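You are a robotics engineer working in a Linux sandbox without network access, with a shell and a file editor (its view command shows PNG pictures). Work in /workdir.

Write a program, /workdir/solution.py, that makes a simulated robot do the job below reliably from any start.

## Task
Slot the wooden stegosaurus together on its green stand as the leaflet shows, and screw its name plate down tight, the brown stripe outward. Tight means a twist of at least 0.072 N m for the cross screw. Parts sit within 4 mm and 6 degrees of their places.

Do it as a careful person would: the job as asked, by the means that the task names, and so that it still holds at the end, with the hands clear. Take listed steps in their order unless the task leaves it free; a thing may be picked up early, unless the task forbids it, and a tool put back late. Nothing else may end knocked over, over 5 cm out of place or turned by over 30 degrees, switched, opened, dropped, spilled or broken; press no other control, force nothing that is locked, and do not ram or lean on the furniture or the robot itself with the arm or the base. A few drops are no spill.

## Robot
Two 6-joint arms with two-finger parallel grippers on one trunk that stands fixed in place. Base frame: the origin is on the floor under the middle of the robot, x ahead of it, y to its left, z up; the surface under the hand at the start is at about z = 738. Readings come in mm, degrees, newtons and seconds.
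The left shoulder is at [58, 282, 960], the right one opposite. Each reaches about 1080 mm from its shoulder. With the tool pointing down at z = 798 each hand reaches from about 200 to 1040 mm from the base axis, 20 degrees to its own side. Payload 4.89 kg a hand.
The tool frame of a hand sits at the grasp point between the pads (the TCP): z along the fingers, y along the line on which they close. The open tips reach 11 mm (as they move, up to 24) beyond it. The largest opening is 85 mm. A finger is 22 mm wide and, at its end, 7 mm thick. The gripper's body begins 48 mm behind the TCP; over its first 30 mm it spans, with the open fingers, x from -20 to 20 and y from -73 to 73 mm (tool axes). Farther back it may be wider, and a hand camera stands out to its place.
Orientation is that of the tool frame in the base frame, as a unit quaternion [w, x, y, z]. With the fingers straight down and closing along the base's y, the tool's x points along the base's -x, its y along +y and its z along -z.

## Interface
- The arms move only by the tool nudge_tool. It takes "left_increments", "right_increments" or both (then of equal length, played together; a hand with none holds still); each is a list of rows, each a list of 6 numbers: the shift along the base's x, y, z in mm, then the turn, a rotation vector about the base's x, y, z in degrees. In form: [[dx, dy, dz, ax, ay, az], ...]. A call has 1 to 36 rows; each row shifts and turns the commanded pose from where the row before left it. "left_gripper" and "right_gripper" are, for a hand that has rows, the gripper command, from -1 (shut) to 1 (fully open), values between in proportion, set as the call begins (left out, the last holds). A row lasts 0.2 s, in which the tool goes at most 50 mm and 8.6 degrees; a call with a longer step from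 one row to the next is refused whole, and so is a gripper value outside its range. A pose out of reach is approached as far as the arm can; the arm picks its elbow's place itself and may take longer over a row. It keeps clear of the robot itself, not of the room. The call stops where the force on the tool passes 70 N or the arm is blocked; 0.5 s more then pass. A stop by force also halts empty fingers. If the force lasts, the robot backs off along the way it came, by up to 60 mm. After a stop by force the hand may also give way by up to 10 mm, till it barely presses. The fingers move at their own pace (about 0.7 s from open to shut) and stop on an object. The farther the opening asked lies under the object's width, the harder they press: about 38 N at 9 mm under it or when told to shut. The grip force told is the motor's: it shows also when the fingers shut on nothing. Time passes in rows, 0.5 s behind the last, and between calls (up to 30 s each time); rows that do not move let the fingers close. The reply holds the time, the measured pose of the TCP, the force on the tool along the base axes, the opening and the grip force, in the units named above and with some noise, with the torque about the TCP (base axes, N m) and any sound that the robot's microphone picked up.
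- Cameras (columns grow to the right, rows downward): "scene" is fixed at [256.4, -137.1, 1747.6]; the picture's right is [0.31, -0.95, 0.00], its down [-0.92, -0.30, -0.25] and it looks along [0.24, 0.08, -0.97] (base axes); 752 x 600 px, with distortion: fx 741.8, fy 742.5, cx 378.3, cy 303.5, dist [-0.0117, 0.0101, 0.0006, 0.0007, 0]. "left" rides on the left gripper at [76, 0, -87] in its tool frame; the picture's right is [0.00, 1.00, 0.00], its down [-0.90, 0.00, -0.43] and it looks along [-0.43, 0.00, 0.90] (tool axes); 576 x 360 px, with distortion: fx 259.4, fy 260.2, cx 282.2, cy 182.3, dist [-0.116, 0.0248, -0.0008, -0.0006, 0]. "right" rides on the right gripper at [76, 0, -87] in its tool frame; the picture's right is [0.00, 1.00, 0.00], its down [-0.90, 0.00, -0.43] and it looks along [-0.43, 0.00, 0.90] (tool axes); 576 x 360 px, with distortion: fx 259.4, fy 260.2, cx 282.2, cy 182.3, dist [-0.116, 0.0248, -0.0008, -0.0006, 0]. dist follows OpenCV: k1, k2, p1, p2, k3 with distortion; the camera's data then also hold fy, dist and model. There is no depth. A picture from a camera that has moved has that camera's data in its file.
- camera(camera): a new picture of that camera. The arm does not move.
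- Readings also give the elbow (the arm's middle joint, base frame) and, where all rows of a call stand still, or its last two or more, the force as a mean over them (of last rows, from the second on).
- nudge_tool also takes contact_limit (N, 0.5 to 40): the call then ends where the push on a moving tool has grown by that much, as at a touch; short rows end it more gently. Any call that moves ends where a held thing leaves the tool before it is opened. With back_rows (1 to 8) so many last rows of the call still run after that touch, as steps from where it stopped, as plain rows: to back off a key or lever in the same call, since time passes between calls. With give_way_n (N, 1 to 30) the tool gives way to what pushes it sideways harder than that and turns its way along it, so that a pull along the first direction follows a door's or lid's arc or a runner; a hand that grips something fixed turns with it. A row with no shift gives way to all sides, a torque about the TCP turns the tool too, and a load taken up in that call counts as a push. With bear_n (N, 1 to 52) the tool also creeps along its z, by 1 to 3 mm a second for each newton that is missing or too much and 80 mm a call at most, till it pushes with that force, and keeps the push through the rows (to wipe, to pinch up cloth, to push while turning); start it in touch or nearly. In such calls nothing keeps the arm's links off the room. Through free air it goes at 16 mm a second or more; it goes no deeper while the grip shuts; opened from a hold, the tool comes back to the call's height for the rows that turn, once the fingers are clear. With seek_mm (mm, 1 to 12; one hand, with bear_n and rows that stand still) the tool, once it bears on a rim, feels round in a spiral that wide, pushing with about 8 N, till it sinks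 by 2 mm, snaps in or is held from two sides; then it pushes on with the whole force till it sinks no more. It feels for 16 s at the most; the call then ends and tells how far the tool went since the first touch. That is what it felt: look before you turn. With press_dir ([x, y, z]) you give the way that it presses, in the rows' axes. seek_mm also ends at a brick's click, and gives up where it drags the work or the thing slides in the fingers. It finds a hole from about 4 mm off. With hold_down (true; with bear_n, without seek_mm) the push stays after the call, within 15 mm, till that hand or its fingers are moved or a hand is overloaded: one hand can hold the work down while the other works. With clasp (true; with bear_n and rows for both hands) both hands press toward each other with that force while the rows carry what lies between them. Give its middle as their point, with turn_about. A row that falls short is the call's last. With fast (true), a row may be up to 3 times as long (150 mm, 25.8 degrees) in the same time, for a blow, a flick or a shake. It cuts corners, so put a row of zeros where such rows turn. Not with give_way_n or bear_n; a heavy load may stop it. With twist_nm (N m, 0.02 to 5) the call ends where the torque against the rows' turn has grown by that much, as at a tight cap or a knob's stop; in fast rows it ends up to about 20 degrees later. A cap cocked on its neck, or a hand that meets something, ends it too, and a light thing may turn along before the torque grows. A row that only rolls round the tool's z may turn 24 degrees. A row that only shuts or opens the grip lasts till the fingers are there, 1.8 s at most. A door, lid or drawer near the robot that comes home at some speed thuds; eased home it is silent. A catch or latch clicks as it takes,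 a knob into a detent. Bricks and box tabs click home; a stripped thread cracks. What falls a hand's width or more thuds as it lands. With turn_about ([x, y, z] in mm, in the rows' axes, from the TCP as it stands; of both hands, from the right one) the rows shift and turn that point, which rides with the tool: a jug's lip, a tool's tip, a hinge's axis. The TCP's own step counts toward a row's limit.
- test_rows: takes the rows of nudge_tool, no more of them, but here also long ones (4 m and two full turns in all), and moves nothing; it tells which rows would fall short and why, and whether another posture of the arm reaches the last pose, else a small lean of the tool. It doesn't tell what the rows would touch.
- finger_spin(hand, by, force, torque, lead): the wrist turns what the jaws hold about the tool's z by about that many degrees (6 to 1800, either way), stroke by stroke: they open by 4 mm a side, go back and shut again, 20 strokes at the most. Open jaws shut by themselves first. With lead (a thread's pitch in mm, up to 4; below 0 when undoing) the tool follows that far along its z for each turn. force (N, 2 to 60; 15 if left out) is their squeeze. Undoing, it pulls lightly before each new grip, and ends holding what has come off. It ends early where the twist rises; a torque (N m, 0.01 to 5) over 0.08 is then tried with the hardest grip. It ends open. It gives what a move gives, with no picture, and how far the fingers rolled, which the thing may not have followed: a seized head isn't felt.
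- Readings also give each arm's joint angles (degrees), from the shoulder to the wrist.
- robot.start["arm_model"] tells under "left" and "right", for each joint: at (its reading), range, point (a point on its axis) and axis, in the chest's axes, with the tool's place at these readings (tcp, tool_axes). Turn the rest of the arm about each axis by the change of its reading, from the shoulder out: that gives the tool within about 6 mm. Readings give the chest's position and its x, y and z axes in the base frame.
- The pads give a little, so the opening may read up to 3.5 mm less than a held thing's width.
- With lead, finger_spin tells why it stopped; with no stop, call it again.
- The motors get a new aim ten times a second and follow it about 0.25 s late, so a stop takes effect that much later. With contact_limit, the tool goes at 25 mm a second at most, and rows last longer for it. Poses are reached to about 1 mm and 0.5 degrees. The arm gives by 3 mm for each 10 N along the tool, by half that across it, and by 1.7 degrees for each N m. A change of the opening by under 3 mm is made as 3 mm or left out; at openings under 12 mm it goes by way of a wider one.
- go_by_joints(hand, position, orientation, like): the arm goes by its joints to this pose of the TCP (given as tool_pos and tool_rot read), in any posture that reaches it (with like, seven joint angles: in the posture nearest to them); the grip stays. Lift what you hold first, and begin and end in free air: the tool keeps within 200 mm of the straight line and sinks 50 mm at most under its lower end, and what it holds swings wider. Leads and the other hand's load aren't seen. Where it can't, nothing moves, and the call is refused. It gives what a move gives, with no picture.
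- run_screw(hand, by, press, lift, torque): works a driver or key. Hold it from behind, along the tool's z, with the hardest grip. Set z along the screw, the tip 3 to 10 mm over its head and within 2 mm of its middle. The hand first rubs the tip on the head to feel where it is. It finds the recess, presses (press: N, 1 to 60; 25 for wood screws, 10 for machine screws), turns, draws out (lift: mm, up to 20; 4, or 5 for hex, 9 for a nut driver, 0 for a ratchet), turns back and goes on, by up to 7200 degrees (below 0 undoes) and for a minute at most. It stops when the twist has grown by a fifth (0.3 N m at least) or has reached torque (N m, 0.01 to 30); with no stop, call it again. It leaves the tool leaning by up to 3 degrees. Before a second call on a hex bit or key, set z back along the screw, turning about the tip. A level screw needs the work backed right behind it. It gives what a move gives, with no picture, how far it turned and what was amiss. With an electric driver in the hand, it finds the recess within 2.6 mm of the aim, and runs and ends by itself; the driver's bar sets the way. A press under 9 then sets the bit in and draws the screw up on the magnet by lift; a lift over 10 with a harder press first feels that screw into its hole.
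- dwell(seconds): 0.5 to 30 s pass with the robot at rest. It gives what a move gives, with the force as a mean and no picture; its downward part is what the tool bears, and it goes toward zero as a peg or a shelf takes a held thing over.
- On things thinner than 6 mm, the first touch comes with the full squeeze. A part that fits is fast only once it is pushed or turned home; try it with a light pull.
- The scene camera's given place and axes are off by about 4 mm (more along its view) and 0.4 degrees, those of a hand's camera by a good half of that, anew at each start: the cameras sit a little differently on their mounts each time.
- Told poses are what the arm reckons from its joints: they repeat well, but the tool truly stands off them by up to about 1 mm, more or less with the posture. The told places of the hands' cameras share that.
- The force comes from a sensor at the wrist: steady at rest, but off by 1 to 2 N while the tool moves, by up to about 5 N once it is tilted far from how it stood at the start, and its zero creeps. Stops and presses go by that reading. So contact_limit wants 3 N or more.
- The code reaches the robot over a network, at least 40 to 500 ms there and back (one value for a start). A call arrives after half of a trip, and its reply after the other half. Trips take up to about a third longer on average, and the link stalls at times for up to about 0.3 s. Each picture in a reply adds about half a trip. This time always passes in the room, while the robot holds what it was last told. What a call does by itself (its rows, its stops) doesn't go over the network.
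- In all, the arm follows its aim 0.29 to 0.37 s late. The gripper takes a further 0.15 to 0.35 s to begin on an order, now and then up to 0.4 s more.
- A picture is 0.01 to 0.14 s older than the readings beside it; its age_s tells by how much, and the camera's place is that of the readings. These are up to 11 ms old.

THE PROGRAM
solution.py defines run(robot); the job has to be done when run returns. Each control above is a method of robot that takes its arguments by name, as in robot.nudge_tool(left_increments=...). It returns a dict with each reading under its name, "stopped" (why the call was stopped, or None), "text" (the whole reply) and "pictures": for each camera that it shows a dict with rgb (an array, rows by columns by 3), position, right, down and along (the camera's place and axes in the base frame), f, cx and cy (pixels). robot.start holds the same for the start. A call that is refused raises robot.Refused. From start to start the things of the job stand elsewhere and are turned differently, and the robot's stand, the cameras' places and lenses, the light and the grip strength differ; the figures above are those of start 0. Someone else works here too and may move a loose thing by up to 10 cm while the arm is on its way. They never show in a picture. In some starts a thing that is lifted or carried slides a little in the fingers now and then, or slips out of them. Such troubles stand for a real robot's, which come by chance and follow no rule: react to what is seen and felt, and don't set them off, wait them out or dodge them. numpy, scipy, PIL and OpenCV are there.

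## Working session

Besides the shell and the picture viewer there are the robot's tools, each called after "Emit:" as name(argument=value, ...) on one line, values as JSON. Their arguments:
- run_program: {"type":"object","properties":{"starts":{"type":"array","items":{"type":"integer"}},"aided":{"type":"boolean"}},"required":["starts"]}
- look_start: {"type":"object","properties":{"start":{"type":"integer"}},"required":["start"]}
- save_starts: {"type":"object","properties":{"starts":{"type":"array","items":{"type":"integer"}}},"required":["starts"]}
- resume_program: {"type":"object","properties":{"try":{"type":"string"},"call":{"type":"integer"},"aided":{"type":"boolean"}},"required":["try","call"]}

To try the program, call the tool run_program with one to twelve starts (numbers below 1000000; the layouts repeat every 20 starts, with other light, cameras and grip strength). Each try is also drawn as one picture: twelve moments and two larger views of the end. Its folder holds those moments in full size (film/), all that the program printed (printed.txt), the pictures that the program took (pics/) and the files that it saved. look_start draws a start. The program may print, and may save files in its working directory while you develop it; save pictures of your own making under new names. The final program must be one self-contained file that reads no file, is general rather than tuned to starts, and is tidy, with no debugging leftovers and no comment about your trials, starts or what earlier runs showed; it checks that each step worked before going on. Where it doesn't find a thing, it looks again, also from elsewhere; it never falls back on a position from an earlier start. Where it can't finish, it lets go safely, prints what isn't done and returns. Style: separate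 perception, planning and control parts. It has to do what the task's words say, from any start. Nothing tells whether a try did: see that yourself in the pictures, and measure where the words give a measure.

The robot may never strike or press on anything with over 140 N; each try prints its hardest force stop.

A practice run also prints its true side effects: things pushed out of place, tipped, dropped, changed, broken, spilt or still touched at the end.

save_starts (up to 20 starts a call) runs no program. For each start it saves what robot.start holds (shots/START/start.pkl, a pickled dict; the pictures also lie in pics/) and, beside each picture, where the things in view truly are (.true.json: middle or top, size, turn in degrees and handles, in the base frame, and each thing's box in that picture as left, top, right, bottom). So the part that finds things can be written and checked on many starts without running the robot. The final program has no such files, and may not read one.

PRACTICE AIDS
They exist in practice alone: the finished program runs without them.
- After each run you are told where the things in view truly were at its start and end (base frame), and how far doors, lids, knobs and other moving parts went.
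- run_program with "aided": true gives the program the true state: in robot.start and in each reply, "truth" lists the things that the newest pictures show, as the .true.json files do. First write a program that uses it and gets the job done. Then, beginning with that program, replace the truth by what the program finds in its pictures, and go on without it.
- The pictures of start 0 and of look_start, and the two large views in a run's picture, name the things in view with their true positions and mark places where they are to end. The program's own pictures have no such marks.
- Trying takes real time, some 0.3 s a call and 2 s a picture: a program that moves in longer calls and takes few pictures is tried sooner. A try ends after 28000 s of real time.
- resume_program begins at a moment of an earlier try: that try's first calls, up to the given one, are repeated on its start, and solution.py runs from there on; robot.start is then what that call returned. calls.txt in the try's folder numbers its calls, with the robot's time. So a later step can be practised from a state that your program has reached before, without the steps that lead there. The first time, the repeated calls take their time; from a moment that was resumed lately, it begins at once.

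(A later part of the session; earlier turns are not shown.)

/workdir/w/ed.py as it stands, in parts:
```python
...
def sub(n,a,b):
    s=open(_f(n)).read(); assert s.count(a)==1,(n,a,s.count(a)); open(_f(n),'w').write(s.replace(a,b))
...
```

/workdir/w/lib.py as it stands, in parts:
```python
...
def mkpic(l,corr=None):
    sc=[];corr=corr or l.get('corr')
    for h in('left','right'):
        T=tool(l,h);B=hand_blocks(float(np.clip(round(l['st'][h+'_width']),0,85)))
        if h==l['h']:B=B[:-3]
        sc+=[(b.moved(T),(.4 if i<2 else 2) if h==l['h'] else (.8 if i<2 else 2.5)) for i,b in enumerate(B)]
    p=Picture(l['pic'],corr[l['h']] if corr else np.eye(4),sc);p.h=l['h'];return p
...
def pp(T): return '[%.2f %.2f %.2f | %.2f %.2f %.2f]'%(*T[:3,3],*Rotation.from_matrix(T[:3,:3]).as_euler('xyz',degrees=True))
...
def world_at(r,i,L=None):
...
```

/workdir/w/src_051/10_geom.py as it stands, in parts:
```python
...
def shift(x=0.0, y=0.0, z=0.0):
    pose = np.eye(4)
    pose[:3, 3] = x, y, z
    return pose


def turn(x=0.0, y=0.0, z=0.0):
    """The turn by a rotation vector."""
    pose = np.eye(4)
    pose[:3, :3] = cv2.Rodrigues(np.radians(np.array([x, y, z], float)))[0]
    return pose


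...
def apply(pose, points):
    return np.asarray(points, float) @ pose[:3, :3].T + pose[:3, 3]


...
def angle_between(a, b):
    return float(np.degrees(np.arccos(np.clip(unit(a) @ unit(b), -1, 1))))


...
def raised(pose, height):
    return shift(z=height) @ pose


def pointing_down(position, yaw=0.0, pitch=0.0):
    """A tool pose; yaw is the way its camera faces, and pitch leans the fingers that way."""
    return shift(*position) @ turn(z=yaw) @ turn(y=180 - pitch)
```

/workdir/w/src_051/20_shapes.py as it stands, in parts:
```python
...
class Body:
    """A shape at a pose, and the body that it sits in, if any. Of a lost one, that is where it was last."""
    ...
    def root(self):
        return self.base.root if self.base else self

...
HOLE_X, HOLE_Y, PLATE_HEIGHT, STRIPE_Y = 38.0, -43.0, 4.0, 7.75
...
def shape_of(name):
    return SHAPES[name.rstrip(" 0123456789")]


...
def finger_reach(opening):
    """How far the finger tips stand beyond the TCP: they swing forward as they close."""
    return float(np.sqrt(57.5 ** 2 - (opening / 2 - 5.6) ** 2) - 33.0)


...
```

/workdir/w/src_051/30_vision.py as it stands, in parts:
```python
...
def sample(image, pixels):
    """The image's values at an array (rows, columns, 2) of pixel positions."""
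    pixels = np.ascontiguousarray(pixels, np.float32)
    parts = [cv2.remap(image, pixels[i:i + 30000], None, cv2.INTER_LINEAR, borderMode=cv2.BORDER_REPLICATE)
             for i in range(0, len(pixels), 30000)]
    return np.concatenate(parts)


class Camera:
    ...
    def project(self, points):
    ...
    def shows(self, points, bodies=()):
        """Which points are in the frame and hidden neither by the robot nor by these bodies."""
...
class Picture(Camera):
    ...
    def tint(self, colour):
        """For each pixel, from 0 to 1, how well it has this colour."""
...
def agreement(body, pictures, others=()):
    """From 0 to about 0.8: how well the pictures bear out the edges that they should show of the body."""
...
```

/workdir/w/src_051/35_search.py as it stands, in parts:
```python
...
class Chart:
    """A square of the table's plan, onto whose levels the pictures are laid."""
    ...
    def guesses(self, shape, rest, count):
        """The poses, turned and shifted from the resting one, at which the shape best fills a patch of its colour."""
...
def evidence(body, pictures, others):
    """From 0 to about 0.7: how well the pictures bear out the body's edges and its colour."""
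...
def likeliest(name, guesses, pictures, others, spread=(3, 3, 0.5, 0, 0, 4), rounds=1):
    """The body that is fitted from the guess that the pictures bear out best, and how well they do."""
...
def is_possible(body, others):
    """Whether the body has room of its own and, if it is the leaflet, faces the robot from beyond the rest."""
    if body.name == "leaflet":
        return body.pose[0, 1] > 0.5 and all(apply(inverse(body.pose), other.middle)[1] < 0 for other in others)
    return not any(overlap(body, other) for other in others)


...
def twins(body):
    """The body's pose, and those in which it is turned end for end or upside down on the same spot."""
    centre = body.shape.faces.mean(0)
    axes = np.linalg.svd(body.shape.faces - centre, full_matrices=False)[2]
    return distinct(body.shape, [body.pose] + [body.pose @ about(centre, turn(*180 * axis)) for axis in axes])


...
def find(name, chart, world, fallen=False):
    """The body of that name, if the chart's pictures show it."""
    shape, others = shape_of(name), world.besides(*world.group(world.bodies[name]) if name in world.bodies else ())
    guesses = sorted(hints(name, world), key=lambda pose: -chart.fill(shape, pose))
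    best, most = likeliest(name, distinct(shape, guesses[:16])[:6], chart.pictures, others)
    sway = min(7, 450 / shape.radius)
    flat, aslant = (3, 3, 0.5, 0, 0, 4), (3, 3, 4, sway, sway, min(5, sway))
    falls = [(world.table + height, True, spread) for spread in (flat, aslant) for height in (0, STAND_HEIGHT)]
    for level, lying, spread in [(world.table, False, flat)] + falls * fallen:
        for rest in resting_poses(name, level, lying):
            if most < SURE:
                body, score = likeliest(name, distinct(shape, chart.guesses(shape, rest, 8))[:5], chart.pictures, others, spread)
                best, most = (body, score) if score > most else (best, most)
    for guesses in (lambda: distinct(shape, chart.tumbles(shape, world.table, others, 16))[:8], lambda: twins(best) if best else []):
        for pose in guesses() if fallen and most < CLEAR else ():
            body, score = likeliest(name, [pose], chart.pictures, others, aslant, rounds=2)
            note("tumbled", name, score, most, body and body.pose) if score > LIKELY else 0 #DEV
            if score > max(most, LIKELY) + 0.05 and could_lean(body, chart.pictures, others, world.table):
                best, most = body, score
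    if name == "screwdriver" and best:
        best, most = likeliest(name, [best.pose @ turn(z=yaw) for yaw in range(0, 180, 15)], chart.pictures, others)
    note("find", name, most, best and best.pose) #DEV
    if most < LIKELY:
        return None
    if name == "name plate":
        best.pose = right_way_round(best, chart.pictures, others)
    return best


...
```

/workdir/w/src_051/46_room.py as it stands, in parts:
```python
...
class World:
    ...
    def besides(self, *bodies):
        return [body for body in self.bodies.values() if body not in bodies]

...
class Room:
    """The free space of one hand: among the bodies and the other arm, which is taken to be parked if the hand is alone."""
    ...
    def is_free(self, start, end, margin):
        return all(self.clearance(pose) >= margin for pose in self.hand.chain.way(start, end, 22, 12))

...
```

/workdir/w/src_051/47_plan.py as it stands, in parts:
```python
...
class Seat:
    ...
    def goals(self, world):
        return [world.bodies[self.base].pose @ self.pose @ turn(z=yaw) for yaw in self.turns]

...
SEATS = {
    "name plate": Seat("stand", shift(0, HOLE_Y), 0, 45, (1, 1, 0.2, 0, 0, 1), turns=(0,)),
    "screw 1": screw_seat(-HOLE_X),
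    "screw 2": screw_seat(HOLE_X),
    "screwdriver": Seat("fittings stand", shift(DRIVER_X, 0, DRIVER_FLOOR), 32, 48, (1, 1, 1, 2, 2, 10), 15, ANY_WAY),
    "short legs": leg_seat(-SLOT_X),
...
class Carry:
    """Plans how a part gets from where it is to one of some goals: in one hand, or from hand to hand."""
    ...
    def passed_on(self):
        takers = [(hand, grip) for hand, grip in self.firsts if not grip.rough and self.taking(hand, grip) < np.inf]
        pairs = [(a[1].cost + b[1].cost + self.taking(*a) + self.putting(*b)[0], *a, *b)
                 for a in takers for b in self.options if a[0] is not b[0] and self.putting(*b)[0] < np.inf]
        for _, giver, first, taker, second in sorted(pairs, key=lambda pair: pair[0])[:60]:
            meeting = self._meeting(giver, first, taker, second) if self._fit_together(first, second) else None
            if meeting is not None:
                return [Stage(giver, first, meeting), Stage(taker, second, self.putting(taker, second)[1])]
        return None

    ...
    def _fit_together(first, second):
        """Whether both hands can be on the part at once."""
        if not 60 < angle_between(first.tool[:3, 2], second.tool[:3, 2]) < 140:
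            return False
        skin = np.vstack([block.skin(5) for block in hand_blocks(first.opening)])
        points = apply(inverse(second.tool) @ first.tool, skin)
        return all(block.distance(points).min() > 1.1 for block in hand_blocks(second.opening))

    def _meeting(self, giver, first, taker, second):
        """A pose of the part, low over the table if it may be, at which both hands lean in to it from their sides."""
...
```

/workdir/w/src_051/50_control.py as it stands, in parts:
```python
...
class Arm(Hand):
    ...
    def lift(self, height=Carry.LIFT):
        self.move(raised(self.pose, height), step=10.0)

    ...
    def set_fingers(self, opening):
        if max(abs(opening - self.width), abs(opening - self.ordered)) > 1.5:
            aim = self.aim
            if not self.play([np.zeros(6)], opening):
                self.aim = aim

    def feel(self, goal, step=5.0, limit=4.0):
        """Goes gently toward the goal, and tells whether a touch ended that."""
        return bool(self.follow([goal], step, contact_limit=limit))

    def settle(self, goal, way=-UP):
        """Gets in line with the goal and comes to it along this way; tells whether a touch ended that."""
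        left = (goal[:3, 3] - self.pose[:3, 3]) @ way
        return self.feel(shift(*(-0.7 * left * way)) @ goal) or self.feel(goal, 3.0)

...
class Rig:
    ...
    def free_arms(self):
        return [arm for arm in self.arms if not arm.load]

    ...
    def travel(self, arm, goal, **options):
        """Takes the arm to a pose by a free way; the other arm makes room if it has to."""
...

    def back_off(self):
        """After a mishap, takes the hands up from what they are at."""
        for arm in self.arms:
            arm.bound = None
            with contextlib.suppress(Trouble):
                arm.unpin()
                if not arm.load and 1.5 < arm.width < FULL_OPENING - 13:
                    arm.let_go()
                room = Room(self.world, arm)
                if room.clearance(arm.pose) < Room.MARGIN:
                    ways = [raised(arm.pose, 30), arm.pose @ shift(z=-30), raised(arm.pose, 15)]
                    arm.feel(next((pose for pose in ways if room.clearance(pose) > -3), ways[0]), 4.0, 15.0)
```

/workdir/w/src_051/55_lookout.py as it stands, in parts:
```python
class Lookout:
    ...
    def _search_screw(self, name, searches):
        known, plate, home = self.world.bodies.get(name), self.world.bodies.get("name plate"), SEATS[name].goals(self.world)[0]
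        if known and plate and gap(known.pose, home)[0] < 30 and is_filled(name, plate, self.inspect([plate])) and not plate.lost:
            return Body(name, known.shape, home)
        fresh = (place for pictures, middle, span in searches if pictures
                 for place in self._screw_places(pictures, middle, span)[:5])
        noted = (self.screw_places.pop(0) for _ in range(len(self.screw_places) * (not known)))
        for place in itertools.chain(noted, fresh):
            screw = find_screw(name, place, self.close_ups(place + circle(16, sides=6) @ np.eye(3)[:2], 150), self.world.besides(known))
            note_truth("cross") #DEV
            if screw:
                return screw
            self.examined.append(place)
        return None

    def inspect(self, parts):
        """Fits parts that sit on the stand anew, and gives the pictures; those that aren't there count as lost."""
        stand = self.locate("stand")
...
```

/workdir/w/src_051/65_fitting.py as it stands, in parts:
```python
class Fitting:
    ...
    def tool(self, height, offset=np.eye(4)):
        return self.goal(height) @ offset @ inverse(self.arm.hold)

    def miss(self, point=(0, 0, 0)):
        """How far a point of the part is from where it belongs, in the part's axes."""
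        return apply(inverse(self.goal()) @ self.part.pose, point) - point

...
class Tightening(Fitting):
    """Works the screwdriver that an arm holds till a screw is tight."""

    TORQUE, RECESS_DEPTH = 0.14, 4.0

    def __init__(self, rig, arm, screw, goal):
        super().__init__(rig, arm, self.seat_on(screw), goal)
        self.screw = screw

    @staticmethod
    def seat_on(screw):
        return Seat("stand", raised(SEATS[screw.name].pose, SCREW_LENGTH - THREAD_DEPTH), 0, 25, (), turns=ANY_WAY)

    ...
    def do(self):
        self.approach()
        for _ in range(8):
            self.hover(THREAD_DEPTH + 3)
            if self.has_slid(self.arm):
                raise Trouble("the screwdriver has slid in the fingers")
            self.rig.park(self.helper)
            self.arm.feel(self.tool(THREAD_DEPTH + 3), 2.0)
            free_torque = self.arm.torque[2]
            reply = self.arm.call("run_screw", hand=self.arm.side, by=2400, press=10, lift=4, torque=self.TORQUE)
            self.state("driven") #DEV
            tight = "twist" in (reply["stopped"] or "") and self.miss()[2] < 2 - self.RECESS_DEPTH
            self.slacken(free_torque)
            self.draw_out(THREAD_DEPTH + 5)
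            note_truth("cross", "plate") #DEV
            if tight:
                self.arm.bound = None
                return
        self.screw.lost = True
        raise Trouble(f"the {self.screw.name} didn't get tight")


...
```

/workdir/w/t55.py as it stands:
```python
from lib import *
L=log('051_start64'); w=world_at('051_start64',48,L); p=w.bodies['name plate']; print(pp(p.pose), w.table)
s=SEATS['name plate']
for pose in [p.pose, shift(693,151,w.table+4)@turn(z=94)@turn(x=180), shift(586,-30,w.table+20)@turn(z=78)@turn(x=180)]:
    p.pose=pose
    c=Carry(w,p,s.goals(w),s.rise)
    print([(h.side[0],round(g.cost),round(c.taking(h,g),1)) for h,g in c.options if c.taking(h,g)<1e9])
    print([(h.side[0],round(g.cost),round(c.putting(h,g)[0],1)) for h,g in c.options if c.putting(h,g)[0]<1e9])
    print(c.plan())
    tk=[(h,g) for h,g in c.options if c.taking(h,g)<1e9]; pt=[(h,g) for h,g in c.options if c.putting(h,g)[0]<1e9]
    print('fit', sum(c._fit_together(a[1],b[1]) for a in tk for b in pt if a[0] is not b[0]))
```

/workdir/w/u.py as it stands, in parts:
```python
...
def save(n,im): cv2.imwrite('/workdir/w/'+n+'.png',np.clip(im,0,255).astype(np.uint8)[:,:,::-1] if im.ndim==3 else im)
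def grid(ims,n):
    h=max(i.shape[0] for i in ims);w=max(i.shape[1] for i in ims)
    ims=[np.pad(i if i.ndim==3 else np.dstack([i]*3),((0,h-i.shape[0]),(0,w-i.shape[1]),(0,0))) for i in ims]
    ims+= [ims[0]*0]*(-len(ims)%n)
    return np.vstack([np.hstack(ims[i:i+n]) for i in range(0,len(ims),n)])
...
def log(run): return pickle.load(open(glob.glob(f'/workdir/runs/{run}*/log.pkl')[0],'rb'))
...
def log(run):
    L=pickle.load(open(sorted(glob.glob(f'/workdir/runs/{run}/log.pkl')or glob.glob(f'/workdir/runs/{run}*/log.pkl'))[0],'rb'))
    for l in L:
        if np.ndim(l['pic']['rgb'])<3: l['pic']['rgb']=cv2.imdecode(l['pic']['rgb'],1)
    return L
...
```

```bash
cd /workdir/w && cat ed.py && python - <<'E'
from ed import *
sub('47','''        for _, giver, first, taker, second in sorted(pairs, key=lambda pair: pair[0])[:60]:
            meeting = self._meeting(giver, first, taker, second) if self._fit_together(first, second) else None
''','''        fitting = (pair for pair in sorted(pairs, key=lambda pair: pair[0]) if self._fit_together(pair[2], pair[4]))
        for _, giver, first, taker, second in itertools.islice(fitting, 60):
            meeting = self._meeting(giver, first, taker, second)
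''')
sub('35','''    if name == "screwdriver" and best:
        best, most = likeliest(name, [best.pose @ turn(z=yaw) for yaw in range(0, 180, 15)], chart.pictures, others)
''','''    if name == "screwdriver" and best:
        best, most = likeliest(name, [best.pose @ turn(z=yaw) for yaw in range(0, 180, 15)], chart.pictures, others)
    if name == "name plate" and best and fallen:
        best, most = likeliest(name, [pose @ shift(x) for pose in twins(best) for x in range(-36, 37, 6)], chart.pictures, others)
''')
sub('65','''            tight = "twist" in (reply["stopped"] or "") and self.miss()[2] < 2 - self.RECESS_DEPTH
''','''            stalled, sunk = "twist" in (reply["stopped"] or ""), -self.miss()[2] - self.RECESS_DEPTH
''')
sub('65','''            if tight:
                self.arm.bound = None
''','''            if sunk > self.SUNK_IN_BARE_HOLE:
                break
            if stalled and sunk > -2:
                self.arm.bound = None
''')
sub('65','''    TORQUE, RECESS_DEPTH = 0.14, 4.0
''','''    TORQUE, RECESS_DEPTH, SUNK_IN_BARE_HOLE = 0.14, 4.0, 4.5
''')
sub('50','''    def back_off(self):
''','''    def brush(self, plate, side):
        """Sweeps the shut fingers over one end of the plate, on whose print a fallen screw can't be made out."""
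        for arm, yaw in itertools.product(self.free_arms(), (90, -90)):
            start, end = (plate.pose @ pointing_down([side * x, 0, PLATE_HEIGHT + 1.5 + finger_reach(0)], yaw) for x in (-20, 56))
            arm.set_fingers(0)
            if Room(self.world, arm, without=[plate, plate.root], alone=True).is_free(start, end, 3):
                self.travel(arm, raised(start, Carry.LIFT))
                if not arm.settle(start):
                    arm.feel(end, 3.0, 3.0)
                arm.lift()
                return

    def back_off(self):
''')
sub('55','''            self.examined.append(place)
        return None
''','''            self.examined.append(place)
        if known and plate and not plate.lost and plate.root.name == "stand":
            self.rig.brush(plate, np.sign(SEATS[name].pose[0, 3]))
        return None
''')
E
python t55.py | grep -v "^\[(" ; cat t52.py; cat src/46_room.py
```

```text
"""ed helper: sub(file, old, new) ; cut(file, start, end, new) replaces from start up to (not including) end"""
import glob
def _f(n): return glob.glob('/workdir/w/src/%s*'%n)[0] if n[0].isdigit() else '/workdir/w/'+n
def sub(n,a,b):
    s=open(_f(n)).read(); assert s.count(a)==1,(n,a,s.count(a)); open(_f(n),'w').write(s.replace(a,b))
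def cut(n,a,e,b):
    s=open(_f(n)).read(); assert s.count(a)==1,(n,a,s.count(a)); i=s.index(a); j=s.index(e,i+1) if e else len(s); open(_f(n),'w').write(s[:i]+b+s[j:])
[693.11 150.68 734.73 | 179.63 -0.40 94.01] 730.0733453712345
None
fit 152
None
fit 160
None
fit 176
"""re-runs the finds after drops: t52.py RUN_GLOB"""
from lib import *
import sys,re,time
TR={'short legs':'short leg','tall legs':'tall leg','tail spikes':'tail spike','backbone':'dinosaur backbone','head':'dinosaur head'}
for f in sorted(glob.glob('/workdir/runs/%s/out.txt'%sys.argv[1])):
    r=f.split('/')[-2];L=log(r);seen=set()
    for l in open(f):
        m=re.search(r' p(\d+) find ([a-z ]+) (\d\.\d\d)',l)
        if not m or m.group(2) not in SEATS or L[int(m.group(1))-1]['tag']!='close': continue
        i,n=int(m.group(1))-1,m.group(2)
        if len(sys.argv)>2 and n not in sys.argv[2]: continue
        w=world_at(r,i,L);P=[mkpic(L[k]) for k in (i-2,i-1,i)]
        T=[t for k in (i,i-1,i-2) for t in L[k]['truth'] or [] if TR.get(n,n) in t['name']]
        t=time.time();b=find(n,Chart(P,w.bodies[n].middle,220),w,True)
        s=''
        if b:
            e=evidence(b,P,w.besides(w.bodies[n]));part=w.enter(b);seat=SEATS[n]
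            s='%.2f %s y%.0f t%.0f'%(e,b.middle.round(),bearing(b.pose[:3,0]),angle_between(b.pose[:3,2],UP))
            if not part.base:
                c=Carry(w,part,seat.goals(w),seat.rise);p=c.plan();s+=' plan %s'%(p and len(p))
                if not p: h=c.any_hold();s+=' hold %s'%(h and '%s w%.0f c%.1f'%(pp(h[1].tool),h[1].width,h[1].cost))
        print(r[9:],i,n,'| true',T and '%s y%d t%d'%(np.int32(T[0]['centre']),T[0]['yaw'],T[0]['tilt']),'|',s,'%.0fs'%(time.time()-t),flush=True)


class Hand:
    """The state of an arm: its gripper, its camera, its load and the pose that it is bound for.

    Hold is the load's pose in the tool frame as last seen, and gripped the one that it had when it was taken or last slid.
    """

    LINK_RADIUS = 58.0

    def __init__(self, side, start):
        self.side, self.outward = side, 1 if side == "left" else -1
        chest = frame(start["chest position"], start["chest axes"][2], start["chest axes"][1])
        self.chain = Chain(start["arm_model"][side], chest)
        self.load = self.hold = self.gripped = self.bound = None
        self.offset = np.eye(4)
        self.read(start)
        self.lens = start["pictures"][side]
        self.mount, self.correction = inverse(self.pose) @ camera_pose(self.lens), np.eye(4)

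    def read(self, reply):
        told = shift(*reply[f"{self.side}_tool_pos"])
        told[:3, :3] = Rotation.from_quat(np.roll(reply[f"{self.side}_tool_rot"], -1)).as_matrix()
        self.pose = told @ self.offset
        self.width = float(reply[f"{self.side}_width"])
        self.opening = float(np.clip(round(self.width), 0, FULL_OPENING))
        self.force = np.array(reply[f"{self.side}_contact_force"], float)
        self.torque = np.array(reply[f"{self.side}_torque"], float)
        if self.load:
            self.load.pose = self.pose @ self.hold

    def limbs(self, joints):
        """Points along the middle of the upper arm, of the forearm and of the wrist."""
        corners = self.chain.forward(joints)[1]
        upper_arm = [corners[0], corners[1], corners[2] + corners[1] - corners[0], corners[2]]
        return [np.vstack([np.linspace(a, b, int(norm(b - a) / 40) + 2) for a, b in zip(line, line[1:])])
                for line in (upper_arm, corners[2:4], corners[3:])]

    def balls(self, pose):
        """The arm as an obstacle: rows of x, y, z and radius."""
        limbs = np.vstack(self.limbs(self.chain.solve(pose, strict=False)))
        return np.vstack([as_balls(apply(pose, hand_skin(self.opening)), 8), as_balls(limbs, self.LINK_RADIUS + 15)])

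    def screens(self, other, pose=None):
        """The blocks of both hands that may stand in the view of this one's camera."""
        pose = self.pose if pose is None else pose
        own = [(block.moved(pose), 0.4 if i < 2 else 2.0) for i, block in enumerate(hand_blocks(self.opening)[:-3])]
        return own + [(block.moved(other.pose), 0.8 if i < 2 else 2.5) for i, block in enumerate(hand_blocks(other.opening))]


def as_balls(points, radius):
    return np.c_[points, np.full(len(points), radius)]


class World:
    """All that is known: the height of the table, the bodies by name, and the two hands."""

    def __init__(self, hands):
        self.hands, self.table, self.bodies = hands, USUAL_TABLE, {}
        self.bench = shift(600, 0, USUAL_TABLE)
        self.fence = as_balls(np.linspace((0, 0, 700), (0, 0, 1300), 20), 60)

    def fence_off(self):
        """Marks the workplaces to either side as taken: by low things in front and by tall ones at the back."""
        stand, leaflet = self.bodies["stand"], self.bodies.get("leaflet")
        yaws = [bearing(body.pose[:3, 0]) % 180 - 90 for body in (stand, leaflet) if body]
        self.bench = shift(*stand.middle[:2], self.table) @ turn(z=np.mean(yaws))
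        grid = itertools.product(range(-160, 480, 40), range(460, 800, 40), range(0, 300, 40), (1, -1))
        points = [(x, side * y, z) for x, y, z, side in grid if z < 1.4 * (x - 150) or (z == 0 and y > 500)]
        self.fence = np.vstack([self.fence, as_balls(apply(self.bench, points), 30)])

    def parking(self, hand, far=False):
        x, y, height = (330, 720, 380) if far else (430, 480, 340)
        return pointing_down([x, hand.outward * y, self.table + height])

    def other(self, hand):
        return self.hands[hand is self.hands[0]]

    def besides(self, *bodies):
        return [body for body in self.bodies.values() if body not in bodies]

    def group(self, body):
        """The body, followed by all that it bears."""
        return [body] + [rider for other in self.bodies.values() if other.base is body for rider in self.group(other)]

    def move(self, body, pose):
        motion = pose @ inverse(body.pose)
        for member in self.group(body):
            moved = motion @ member.pose
            member.pose = frame(moved[:3, 3], moved[:3, 2], moved[:3, 1])

    def enter(self, body):
        """Takes note of a body that was found and of what it sits in; what it bore is taken to have moved with it."""
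        known = self.bodies.setdefault(body.name, body)
        self.move(known, body.pose)
        known.base, known.lost = None, False
        holder, seat = self.bodies.get(HOLDERS.get(body.name)), SEATS.get(body.name)
        if holder and known.pose[2, 2] > 0.99 and holder.shape.box.moved(holder.pose).distance([known.pose[:3, 3]])[0] < 0:
            known.base = holder
        elif seat and seat.is_ready(self) and seat.has_entered(self, known):
            known.base = self.bodies[seat.base]
        return known


class Room:
    """The free space of one hand: among the bodies and the other arm, which is taken to be parked if the hand is alone."""

    MARGIN = 14.0

    def __init__(self, world, hand, without=(), alone=False):
        self.world, self.hand = world, hand
        bodies = world.besides(hand.load, *without)
        balls = [as_balls(body.cloud, 12 if body.name == "leaflet" else 0) for body in bodies]
        other = world.other(hand)
        poses = [world.parking(other)] if alone else [other.pose, other.bound]
        self.balls = np.vstack([world.fence, *balls, *[other.balls(pose) for pose in poses if pose is not None]])

    def clearance(self, pose, opening=None, loaded=True):
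        """The least distance from the arm and its load to anything else; far below zero out of reach."""
        hand = self.hand
        joints = hand.chain.solve(pose)
        if joints is None:
            return -1000.0
        opening = hand.opening if opening is None else opening
        upper_arm, forearm, wrist = hand.limbs(joints)
        skin, links = apply(pose, hand_skin(opening)), np.vstack([forearm, wrist])
        least = min(skin[:, 2].min(), links[:, 2].min() - hand.LINK_RADIUS) - self.world.table
        least = min(least, min(cdist(skin, upper_arm).min(), cdist(wrist, upper_arm).min() - hand.LINK_RADIUS) - 85)
        high = self.balls[self.balls[:, 2] + self.balls[:, 3] > links[:, 2].min() - 2 * hand.LINK_RADIUS]
        if len(high):
            least = min(least, (cdist(links, high[:, :3]) - high[:, 3]).min() - hand.LINK_RADIUS)
        points = apply(inverse(pose), self.balls[:, :3])
        for block in hand_blocks(opening):
            near = norm(points - block.middle) - self.balls[:, 3] < block.radius + 2 * self.MARGIN
            if near.any():
                least = min(least, (block.distance(points[near]) - self.balls[near, 3]).min())
        if hand.load and loaded:
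            shape, points = hand.load.shape, apply(inverse(hand.hold), points)
            near = shape.box.distance(points) - self.balls[:, 3] < 2 * self.MARGIN
            least = (cdist(shape.cloud, points[near]) - self.balls[near, 3]).min(initial=least)
            least = min(least, apply(pose @ hand.hold, shape.cloud)[:, 2].min() - self.world.table)
        return float(min(least, 2 * self.MARGIN))

    def is_free(self, start, end, margin):
        return all(self.clearance(pose) >= margin for pose in self.hand.chain.way(start, end, 22, 12))

    def above(self, pose, height):
        """The pose at that height, drawn in or pushed out as far as the arm's reach demands."""
        inward = unit((self.hand.chain.points[0] - pose[:3, 3]) * (1, 1, 0))
        for distance in (0, 15, 30, -30, 60, -60, 100, 150):
            higher = shift(*(distance * inward + (height - pose[2, 3]) * UP)) @ pose
            if self.hand.chain.solve(higher) is not None:
                return higher
        return pose

    def route(self, goal, start=None):
        """The corners of a free way to the goal, as low as may be, or None."""
        start = self.hand.pose if start is None else start
        leave, arrive = (min(self.clearance(pose) - 1.5, self.MARGIN / 2) for pose in (start, goal))
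        if arrive < -3:
            return None
        short = gap(start, goal)[0] < 60
        if self.is_free(start, goal, min(leave, arrive) if short else self.MARGIN):
            return [goal]
        lowest = max(start[2, 3], goal[2, 3])
        for height in np.arange(lowest, max(lowest + 1, self.world.table + 430), 30):
            up, over = self.above(start, height), self.above(goal, height)
            if self.is_free(up, over, self.MARGIN) and self.is_free(start, up, leave) and self.is_free(over, goal, arrive):
                return [up, over, goal]
        return None

    def way_out(self):
        """For a hand that is hemmed in by the other arm, the corners of a way aside, to where it isn't; else none."""
        start, parking = self.hand.pose, self.world.parking(self.hand)
        if self.route(parking):
            return []
        toward, leave = bearing((parking - start)[:3, 3]), min(self.clearance(start) - 1.5, self.MARGIN / 3)
        for distance, swing, rise in itertools.product((60, 130, 220), (0, 45, -45, 90, -90, 135, -135), (40, 0, 90)):
            aside = shift(*distance * heading(toward + swing) + rise * UP) @ start
            for corner in (blend(start, aside, 0.5), raised(start, rise)) if self.clearance(aside) > self.MARGIN else ():
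                if self.is_free(start, corner, leave) and self.is_free(corner, aside, leave) and self.route(parking, aside):
                    return [corner, aside]
        return []

    def _outlooks(self, target, eye, yaws):
        """Tool poses that have the target in view from this eye, each with a cost."""
        mount = self.hand.mount
        for yaw, across, down in itertools.product(yaws, (0, -0.45, 0.45), (-0.15, -0.38)):
            upright = pointing_down([0, 0, 0], yaw)
            ray, wanted = (upright @ mount)[:3, :3] @ unit([across, down, 1]), unit(target - eye)
            lean = angle_between(ray, wanted)
            if lean < 50:
                pose = turn(*unit(np.cross(ray, wanted)) * lean) @ upright
                pose = shift(*(eye - (pose @ mount)[:3, 3])) @ pose
                yield lean / 30 + 1.5 * abs(across) - down + gap(pose, self.hand.pose)[1] / 120, pose

    def viewpoint(self, points, stations, subject=None, share=0.7, yaws=range(-180, 180, 30)):
        """A free pose from which the hand's camera sees that share of the points, else the most, else None.

        A station is the camera's bearing, elevation and distance from the points; earlier ones are preferred.
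        """
        target, hand = (points.min(0) + points.max(0)) / 2, self.hand
        options = []
        for rank, (azimuth, elevation, distance) in enumerate(stations):
            eye = target + distance * (np.cos(np.radians(elevation)) * heading(azimuth) + np.sin(np.radians(elevation)) * UP)
            outlooks = sorted(self._outlooks(target, eye, yaws), key=lambda option: option[0])[:14]
            options += [(cost + 0.4 * rank, pose) for cost, pose in outlooks]
        best, most = None, 0.0 if share else -1.0
        for _, pose in sorted(options, key=lambda option: option[0]):
            if self.clearance(pose) < self.MARGIN + 2 or hand.chain.solve(pose)[2] > 150:
                continue
            camera = Camera(hand.lens, pose @ hand.mount, hand.screens(self.world.other(hand), pose))
            seen = camera.shows(points, self.world.besides(subject)).mean()
            if seen > most + 0.05 and self.route(pose):
                best, most = pose, seen
                if seen >= share:
                    break
        return best
```

```bash
cd /workdir/w && cat > t57.py <<'E'
from lib import *
import collections,time
L=log('051_start64'); w=world_at('051_start64',48,L); p=w.bodies['name plate']
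s=SEATS['name plate'];c=Carry(w,p,s.goals(w),s.rise)
tk=[(h,g) for h,g in c.options if c.taking(h,g)<1e9]; pt=[(h,g) for h,g in c.options if c.putting(h,g)[0]<1e9]
R=collections.Counter();t=time.time()
for a in tk:
    for b in pt:
        if a[0] is not b[0] and c._fit_together(a[1],b[1]):
            R[round(angle_between(a[1].tool[:3,2],b[1].tool[:3,2])), c._meeting(*a,*b) is not None]+=1
print(R,time.time()-t)
E
python t57.py
```

```text
Counter({(135, False): 120, (90, True): 32}) 11.388243436813354
```

```bash
cd /workdir/w && python - <<'E'
from ed import *
sub('47','second.tool[:3, 2]) < 140','second.tool[:3, 2]) < 132')
sub('47','itertools.islice(fitting, 60)','itertools.islice(fitting, 150)')
E
python t55.py | grep -v "^\[(" ; python t52.py "051_start6[24]" "name plate"; python t52.py "051_start7*" "name plate"
```

```text
[693.11 150.68 734.73 | 179.63 -0.40 94.01] 730.0733453712345
[<lib.Stage object at 0x7f178fc69d30>, <lib.Stage object at 0x7f178fb3c050>]
fit 32
[<lib.Stage object at 0x7f178fb3ca50>, <lib.Stage object at 0x7f178fc1cd60>]
fit 32
[<lib.Stage object at 0x7f178fc1d940>, <lib.Stage object at 0x7f179017b650>]
fit 40
62 33 name plate | true [ 394 -177  736] y-90 t0 |  1s
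62 46 name plate | true [ 394 -177  736] y-90 t0 | 0.26 [208.  19. 752.] y-64 t0 plan 1 2s
62 59 name plate | true [ 394 -177  736] y-90 t0 |  1s
62 72 name plate | true [ 394 -177  736] y-90 t0 |  1s
62 95 name plate | true [ 394 -177  736] y-90 t0 |  2s
62 99 name plate | true [ 394 -177  736] y-90 t0 |  4s
62 112 name plate | true [ 394 -177  736] y-90 t0 |  5s
62 135 name plate | true [ 394 -177  736] y-90 t0 | 0.13 [738. 380. 757.] y52 t4 plan None hold None 9s
64 33 name plate | true [] | 0.60 [588. -12. 748.] y-101 t176 plan 2 5s
64 37 name plate | true [ 546 -105  748] y-135 t160 | 0.41 [ 548. -104.  747.] y44 t167 plan 2 6s
64 40 name plate | true [ 546 -105  748] y-135 t160 | 0.52 [ 547. -105.  748.] y45 t160 plan 2 7s
64 44 name plate | true [693 151 732] y94 t180 | 0.29 [697. 349. 727.] y167 t175 plan None hold [-38.70 -1.20 -21.47 | -3.20 3.98 1.75] w22 c6.1 4s
64 47 name plate | true [693 151 732] y94 t180 |  4s
64 51 name plate | true [667 102 742] y44 t168 | 0.59 [667. 102. 742.] y44 t169 plan 2 5s
64 54 name plate | true [667 102 742] y44 t168 | 0.68 [667. 102. 742.] y-135 t167 plan 2 4s
71 34 name plate | true [503  58 767] y-92 t0 | 0.63 [503.  58. 767.] y-92 t0 1s
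75 34 name plate | true [699 -39 751] y-78 t0 | 0.67 [699. -39. 751.] y-78 t0 1s
```

```bash
cd /workdir/w && sed -n '5,22p' src/20_shapes.py; grep -n '"cream"' src/*.py; cat > t58.py <<'E'
from lib import *
import sys
for f in sorted(glob.glob('/workdir/runs/04[4578]_*/log.pkl')+glob.glob('/workdir/runs/051_*/log.pkl')):
    r=f.split('/')[-2];L=log(r)
    i=next((k for k,l in enumerate(L) if 'name plate' in l['bodies']),None)
    if i is None: continue
    T=L[i]['bodies']['name plate'];S=L[i]['bodies']['stand'];out=r
    for k in (0,10):
        p=mkpic(L[k]);pts=apply(T,[(x,y,4) for x in (-45,-31,31,45) for y in (0,6)])
        tb=apply(S,[(x,y,-16) for x in (-125,125) for y in range(-70,71,10)]+[(x,y,-16) for y in (-85,85) for x in range(-90,91,10)])
        for q in (pts,tb):
            rgb=np.median(sample(p.rgb,p.project(q)[None])[0],0);h=cv2.cvtColor(np.float32(rgb)[None,None],cv2.COLOR_RGB2HSV)[0,0]
            out+='  %3.0f %.2f %3.0f t%.1f'%(*h,sample(p.tint('cream'),p.project(q)[None]).mean())
        out+=' |'
    print(out)
E
python t58.py
```

```text
# In a white-balanced picture: least and most hue, least and most saturation, least brightness.
COLOURS = {
    "green": (86, 114, 0.25, 1.0, 30),
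    "teal": (148, 186, 0.25, 1.0, 20),
    "blue": (200, 237, 0.25, 1.0, 20),
    "purple": (248, 302, 0.25, 1.0, 20),
    "red": (-7, 14, 0.50, 1.0, 30),
    "orange": (20, 32, 0.65, 1.0, 40),
    "yellow": (38, 56, 0.62, 1.0, 40),
    "ply": (30.5, 52, 0.30, 0.56, 40),
    "beech": (23.5, 31.5, 0.36, 0.60, 35),
    "cap": (15.5, 24.5, 0.48, 1.0, 50),
    "cream": (13, 55, 0.07, 0.24, 85),
    "white": (-40, 340, -1.0, 0.10, 175),
}
USUAL_TABLE = 738.0
BOARD = 5.0
src/20_shapes.py:18:    "cream": (13, 55, 0.07, 0.24, 85),
src/20_shapes.py:251:    shape, loops = Shape("cream"), [rectangle(96, 22), *[circle(5.5, x) for x in (-HOLE_X, HOLE_X)]]
044_start107   34 0.13 204 t1.0  211 0.02 152 t0.0 |   37 0.15 186 t1.0  214 0.02 141 t0.0 |
044_start109   39 0.09 219 t0.6  213 0.06 132 t0.0 |   31 0.12 215 t0.9   70 0.06 103 t0.0 |
044_start73   35 0.16 181 t1.0  204 0.02 147 t0.0 |   38 0.12 195 t0.9  160 0.01 129 t0.0 |
044_start74   42 0.08 243 t0.7  218 0.01 145 t0.0 |   40 0.09 218 t0.6  235 0.01 134 t0.0 |
044_start75   20 0.11 230 t1.0  210 0.03 140 t0.0 |   20 0.11 222 t0.9  201 0.02 136 t0.0 |
044_start76   33 0.13 246 t1.0  254 0.01 142 t0.0 |   31 0.12 237 t1.0  230 0.01 135 t0.0 |
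045_start107   36 0.14 206 t1.0  212 0.02 152 t0.0 |   36 0.15 189 t1.0  211 0.02 142 t0.0 |
045_start66   32 0.09 237 t0.7  203 0.04 130 t0.0 |   29 0.10 234 t0.7  210 0.03 125 t0.0 |
045_start77   35 0.14 184 t0.9  210 0.02 151 t0.0 |   34 0.11 208 t0.8  203 0.01 135 t0.0 |
045_start78  136 0.04 249 t0.0  200 0.02 174 t0.0 |   33 0.06 214 t0.5  192 0.00 155 t0.0 |
045_start79   28 0.29 115 t0.2  213 0.02 137 t0.0 |   36 0.11 224 t0.7  221 0.01 129 t0.0 |
045_start89   37 0.17 174 t1.0  259 0.00 127 t0.0 |   35 0.19 158 t0.8   70 0.01 121 t0.0 |
047_start80   38 0.20 138 t1.0  214 0.04 151 t0.0 |   39 0.21 124 t1.0  212 0.04 140 t0.0 |
047_start81   18 0.05 209 t0.2  221 0.01 150 t0.0 |   19 0.04 219 t0.2  209 0.03 159 t0.0 |
047_start83   28 0.32  65 t0.0  212 0.02 137 t0.0 |   28 0.11 218 t0.9  212 0.02 138 t0.0 |
047_start84   38 0.23 105 t0.9  200 0.01 134 t0.0 |   44 0.03 196 t0.1  215 0.01 140 t0.0 |
047_start85   28 0.12 197 t0.9  197 0.02 136 t0.0 |   26 0.11 219 t0.9  211 0.02 139 t0.0 |
047_start89   37 0.17 175 t1.0  259 0.01 128 t0.0 |   35 0.19 164 t0.9   37 0.01 122 t0.0 |
048_start83   27 0.34  68 t0.0  212 0.03 137 t0.0 |   28 0.11 220 t0.9  205 0.02 138 t0.0 |
048_start86   32 0.10 241 t0.8  216 0.05 144 t0.0 |   33 0.10 215 t0.8  212 0.03 127 t0.0 |
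048_start88   28 0.32 119 t0.5  123 0.02 119 t0.0 |   34 0.07 213 t0.4  191 0.01 132 t0.0 |
048_start90   26 0.13 243 t1.0  217 0.03 142 t0.0 |   31 0.13 200 t0.8  205 0.02 132 t0.0 |
048_start91   31 0.12 188 t0.9  221 0.02 139 t0.0 |   33 0.14 229 t1.0  209 0.02 146 t0.0 |
048_start92   36 0.17 155 t0.9  128 0.00 133 t0.0 |   24 0.08 217 t0.5  213 0.02 138 t0.0 |
051_start60   37 0.19 147 t1.0  215 0.04 150 t0.0 |   37 0.20 133 t1.0  217 0.04 144 t0.0 |
051_start62   38 0.23 137 t1.0  306 0.02 119 t0.0 |   41 0.21 120 t1.0  210 0.03 111 t0.0 |
051_start64   38 0.23 115 t1.0  229 0.01 133 t0.0 |   24 0.08 208 t0.5  208 0.02 135 t0.0 |
051_start68   33 0.10 190 t0.8  102 0.01 126 t0.0 |   24 0.09 206 t0.7  212 0.01 131 t0.0 |
051_start71   34 0.09 222 t0.6  207 0.01 147 t0.0 |   36 0.08 219 t0.6  209 0.02 147 t0.0 |
051_start75   18 0.11 229 t0.9  208 0.02 140 t0.0 |   23 0.10 211 t0.9  194 0.02 137 t0.0 |
```

```bash
cd /workdir/w && cat > t59.py <<'E'
from lib import *
ims=[]
for r,idx in (('051_start62',(21,22)),('051_start64',(43,46))):
    L=log(r)
    for i in idx:
        p=mkpic(L[i]); ims+=[np.uint8(np.clip(p.rgb,0,255)), np.uint8(np.dstack([p.tint('cream'),p.tint('cream'),p.tint('white')])*255)]
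save('a',cv2.resize(grid(ims,4),None,fx=.6,fy=.6,interpolation=cv2.INTER_AREA))
E
python t59.py
```

```text
(no output)
```

View /workdir/w/a.png

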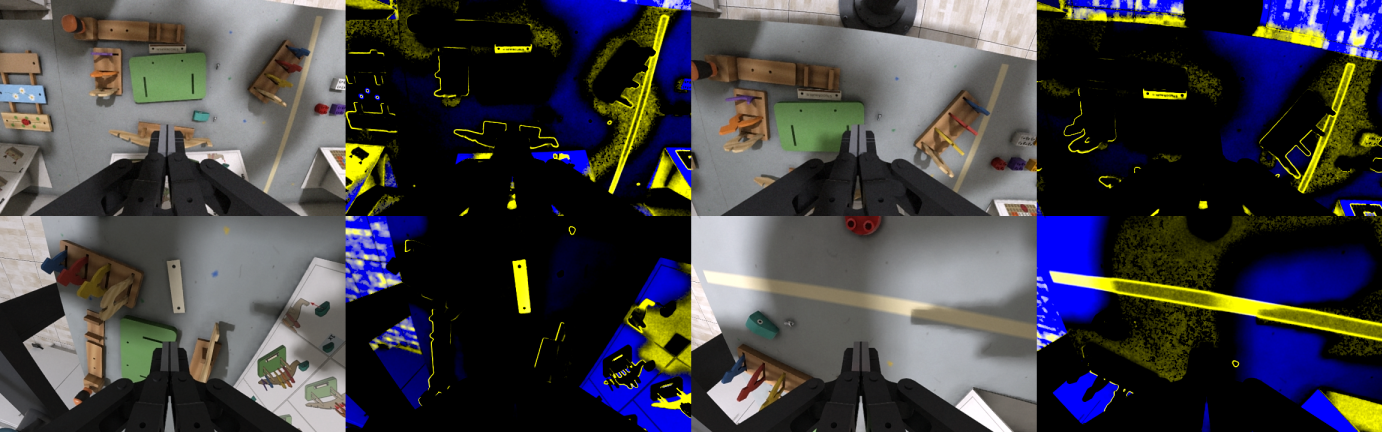

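```bash
cd /workdir/w && cat > t60.py <<'E'
from lib import *
for r,idx,T in (('051_start62',(21,22,23),lambda w:shift(394,-177,w.table)@turn(z=-90)),('051_start64',(42,43,44),lambda w:shift(693,151,w.table+4)@turn(z=94)@turn(x=180))):
    L=log(r);w=world_at(r,idx[-1],L);P=[mkpic(L[i]) for i in idx];n='name plate';o=w.besides(w.bodies[n]);S=shape_of(n)
    b=Body(n,S,T(w));print(r,'ev',evidence(b,P,o),agreement(b,P,o),is_possible(b,o),[p.shows(b.cloud,o).mean() for p in P])
    b,s=likeliest(n,[T(w)],P,o);print(s,b and pp(b.pose))
    c=Chart(P,w.bodies[n].middle,220)
    for g in c.guesses(S,shift(z=w.table),8): print(pp(g),likeliest(n,[g],P,o)[1])
E
python t60.py
```

```text
051_start62 ev 0.535755206481582 0.535755206481582 True [np.float64(1.0), np.float64(1.0), np.float64(0.9914285714285714)]
0.5550055238170338 [393.85 -176.18 734.17 | 0.00 0.00 -89.80]
[396.57 -200.42 734.17 | 0.00 0.00 90.00] 0.3255389712395864
[249.57 -185.42 734.17 | 0.00 0.00 90.00] 0.27407358853069186
[396.57 -179.42 734.17 | 0.00 0.00 90.00] 0.45718558959351546
[396.57 -170.42 734.17 | 0.00 0.00 -90.00] 0.5500717682507522
[246.57 -209.42 734.17 | 0.00 0.00 90.00] 0.27413873680075346
[396.57 -221.42 734.17 | 0.00 0.00 90.00] 0.2752963898541995
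[249.57 -185.42 734.17 | 0.00 0.00 -90.00] 0.37271061715249765
[249.57 -164.42 734.17 | 0.00 0.00 -90.00] 0.3186221055035469
051_start64 ev 0.6523758343203975 0.6523758343203975 True [np.float64(1.0), np.float64(1.0), np.float64(1.0)]
0.6656948357890127 [693.12 150.78 733.98 | 180.00 0.00 93.96]
[731.84 340.26 730.07 | 0.00 0.00 165.00] 0.21748060304399713
[749.84 337.26 730.07 | 0.00 0.00 165.00] 0.21743466003189782
[857.84 319.26 730.07 | 0.00 0.00 180.00] 0.19827732854997793
[671.84 352.26 730.07 | 0.00 0.00 180.00] 0.20015006305774127
[773.84 331.26 730.07 | 0.00 0.00 165.00] 0.21594052220588142
[791.84 328.26 730.07 | 0.00 0.00 165.00] 0.2130227195112265
[812.84 325.26 730.07 | 0.00 0.00 180.00] 0.19969527030518786
[713.84 343.26 730.07 | 0.00 0.00 165.00] 0.21563840621817415
```

```bash
cd /workdir/w && sed -n '22,135p' src/20_shapes.py
```

```text
BOARD = 5.0
NOTCH_WIDTH, NOTCH_DEPTH = 5.5, 12.0
ACROSS = frame([0, 0, 0], [1, 0, 0], UP)
ALONG = frame([0, 0, 0], [0, -1, 0], UP)


def rectangle(length, width, x=0.0, y=0.0, radius=0.0):
    corners = []
    for quarter, (sx, sy) in enumerate(((1, 1), (-1, 1), (-1, -1), (1, -1))):
        middle = np.array([x + sx * (length / 2 - radius), y + sy * (width / 2 - radius)])
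        for angle in np.linspace(0, 90, 5 if radius else 1):
            corners.append(middle + radius * heading(90 * quarter + angle)[:2])
    return np.array(corners)


def circle(diameter, x=0.0, y=0.0, sides=16):
    return np.array([heading(360 * i / sides)[:2] * diameter / 2 + (x, y) for i in range(sides)])


def mirrored(half):
    return np.array(list(half) + [(-x, y) for x, y in half[::-1] if x], float)


def counterclockwise(outline):
    outline = np.asarray(outline, float)
    return outline if cv2.contourArea(outline.astype(np.float32), True) > 0 else outline[::-1]


class Block:
    """A box, or what an outline with holes cuts out of it along its z axis."""

    CELL = 0.25

    def __init__(self, pose, low, high, outlines=None):
        self.pose, self.low, self.high = pose, np.array(low, float), np.array(high, float)
        self.middle, self.radius = apply(pose, (self.low + self.high) / 2), norm(self.high - self.low) / 2
        self.mask = None
        if outlines is not None:
            columns, rows = np.ceil((self.high - self.low)[:2] / self.CELL).astype(int) + 1
            mask = np.zeros((rows, columns), np.uint8)
            cv2.fillPoly(mask, [np.int32(np.round((o - self.low[:2]) / self.CELL)) for o in outlines], 1)
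            self.mask = cv2.erode(mask, np.ones((3, 3), np.uint8), borderValue=0) > 0

    def moved(self, pose):
        return Block(pose @ self.pose, self.low, self.high)

    def covers(self, local):
        cells = np.round((local[..., :2] - self.low[:2]) / self.CELL).astype(int)
        cells = np.clip(cells, 0, np.array(self.mask.shape[::-1]) - 1)
        return self.mask[cells[..., 1], cells[..., 0]]

    def hides(self, points, eye, margin=-0.2):
        """Which of the points it hides from the eye, when it is larger by the margin."""
        back = inverse(self.pose)
        starts = apply(back, points)
        rays = apply(back, eye) - starts
        rays[np.abs(rays) < 1e-9] = 1e-9
        a, b = (self.low - margin - starts) / rays, (self.high + margin - starts) / rays
        enter, leave = np.maximum(np.minimum(a, b).max(1), 0), np.minimum(np.maximum(a, b).min(1), 1)
        hit = enter < leave
        if self.mask is not None and hit.any():
            shares = enter[hit, None] + (leave - enter)[hit, None] * np.linspace(0.05, 1, 16)
            hit[hit] = self.covers(starts[hit, None] + shares[..., None] * rays[hit, None]).any(1)
        return hit

    def distance(self, points):
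        local = apply(inverse(self.pose), points)
        beyond = np.maximum(self.low - local, local - self.high)
        return norm(np.maximum(beyond, 0)) + np.minimum(beyond.max(1), 0)

    def skin(self, spacing):
        """Points all over its surface."""
        ticks = [np.linspace(a, b, int(np.ceil((b - a) / spacing)) + 1) for a, b in zip(self.low, self.high)]
        points = np.stack(np.meshgrid(*ticks), -1).reshape(-1, 3)
        points = points[((points == self.low) | (points == self.high)).any(1)]
        return apply(self.pose, points if self.mask is None else points[self.covers(points)])


class Shape:
    """A rigid thing: blocks that fill it, and samples along its edges to match with pictures."""

    def __init__(self, colour=None, spacing=2.5):
        self.colour, self.spacing = colour, spacing
        self.blocks, self._samples = [], []

    def edge(self, pose, start, end, left, right, sharp=True, tinted=True):
        """An edge between two faces with these normals; one that isn't sharp shows only in outline."""
        start, end = np.asarray(start, float), np.asarray(end, float)
        count = max(1, round(float(norm(end - start)) / self.spacing))
        axes = np.array([unit(end - start), left, right]) @ pose[:3, :3].T
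        for i in range(count):
            point = apply(pose, start + (end - start) * (i + 0.5) / count)
            self._samples.append(np.r_[point, axes.ravel(), sharp, tinted])

    def prism(self, outline, bottom, top, pose=np.eye(4), holes=()):
        loops = [counterclockwise(outline)] + [counterclockwise(hole)[::-1] for hole in holes]
        self.blocks.append(Block(pose, [*loops[0].min(0), bottom], [*loops[0].max(0), top], loops))
        for loop in loops:
            ahead = np.roll(loop, -1, 0)
            normals = unit(np.c_[(ahead - loop)[:, ::-1] * (1, -1), np.zeros(len(loop))])
            for a, b, normal, before in zip(loop, ahead, normals, np.roll(normals, 1, 0)):
                self.edge(pose, [*a, top], [*b, top], UP, normal)
                self.edge(pose, [*a, bottom], [*b, bottom], -UP, normal)
                if np.cross(before, normal)[2] > 0:
                    self.edge(pose, [*a, bottom], [*a, top], before, normal, before @ normal < 0.7)
        return self

    def turned(self, section, profile, tinted=lambda z: True):
        """A smooth body round the z axis: its section, scaled by each (z, scale) of the profile."""
        rings = np.array([np.c_[section * scale, np.full(len(section), z)] for z, scale in profile])
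        ahead = np.roll(rings, -1, 1)
        sides = unit(np.cross(ahead[:-1] - rings[:-1], rings[1:] - rings[:-1]))
        faces = np.concatenate([np.broadcast_to(-UP, sides[:1].shape), sides, np.broadcast_to(UP, sides[:1].shape)])
        for i, j in np.ndindex(rings.shape[:2]):
```

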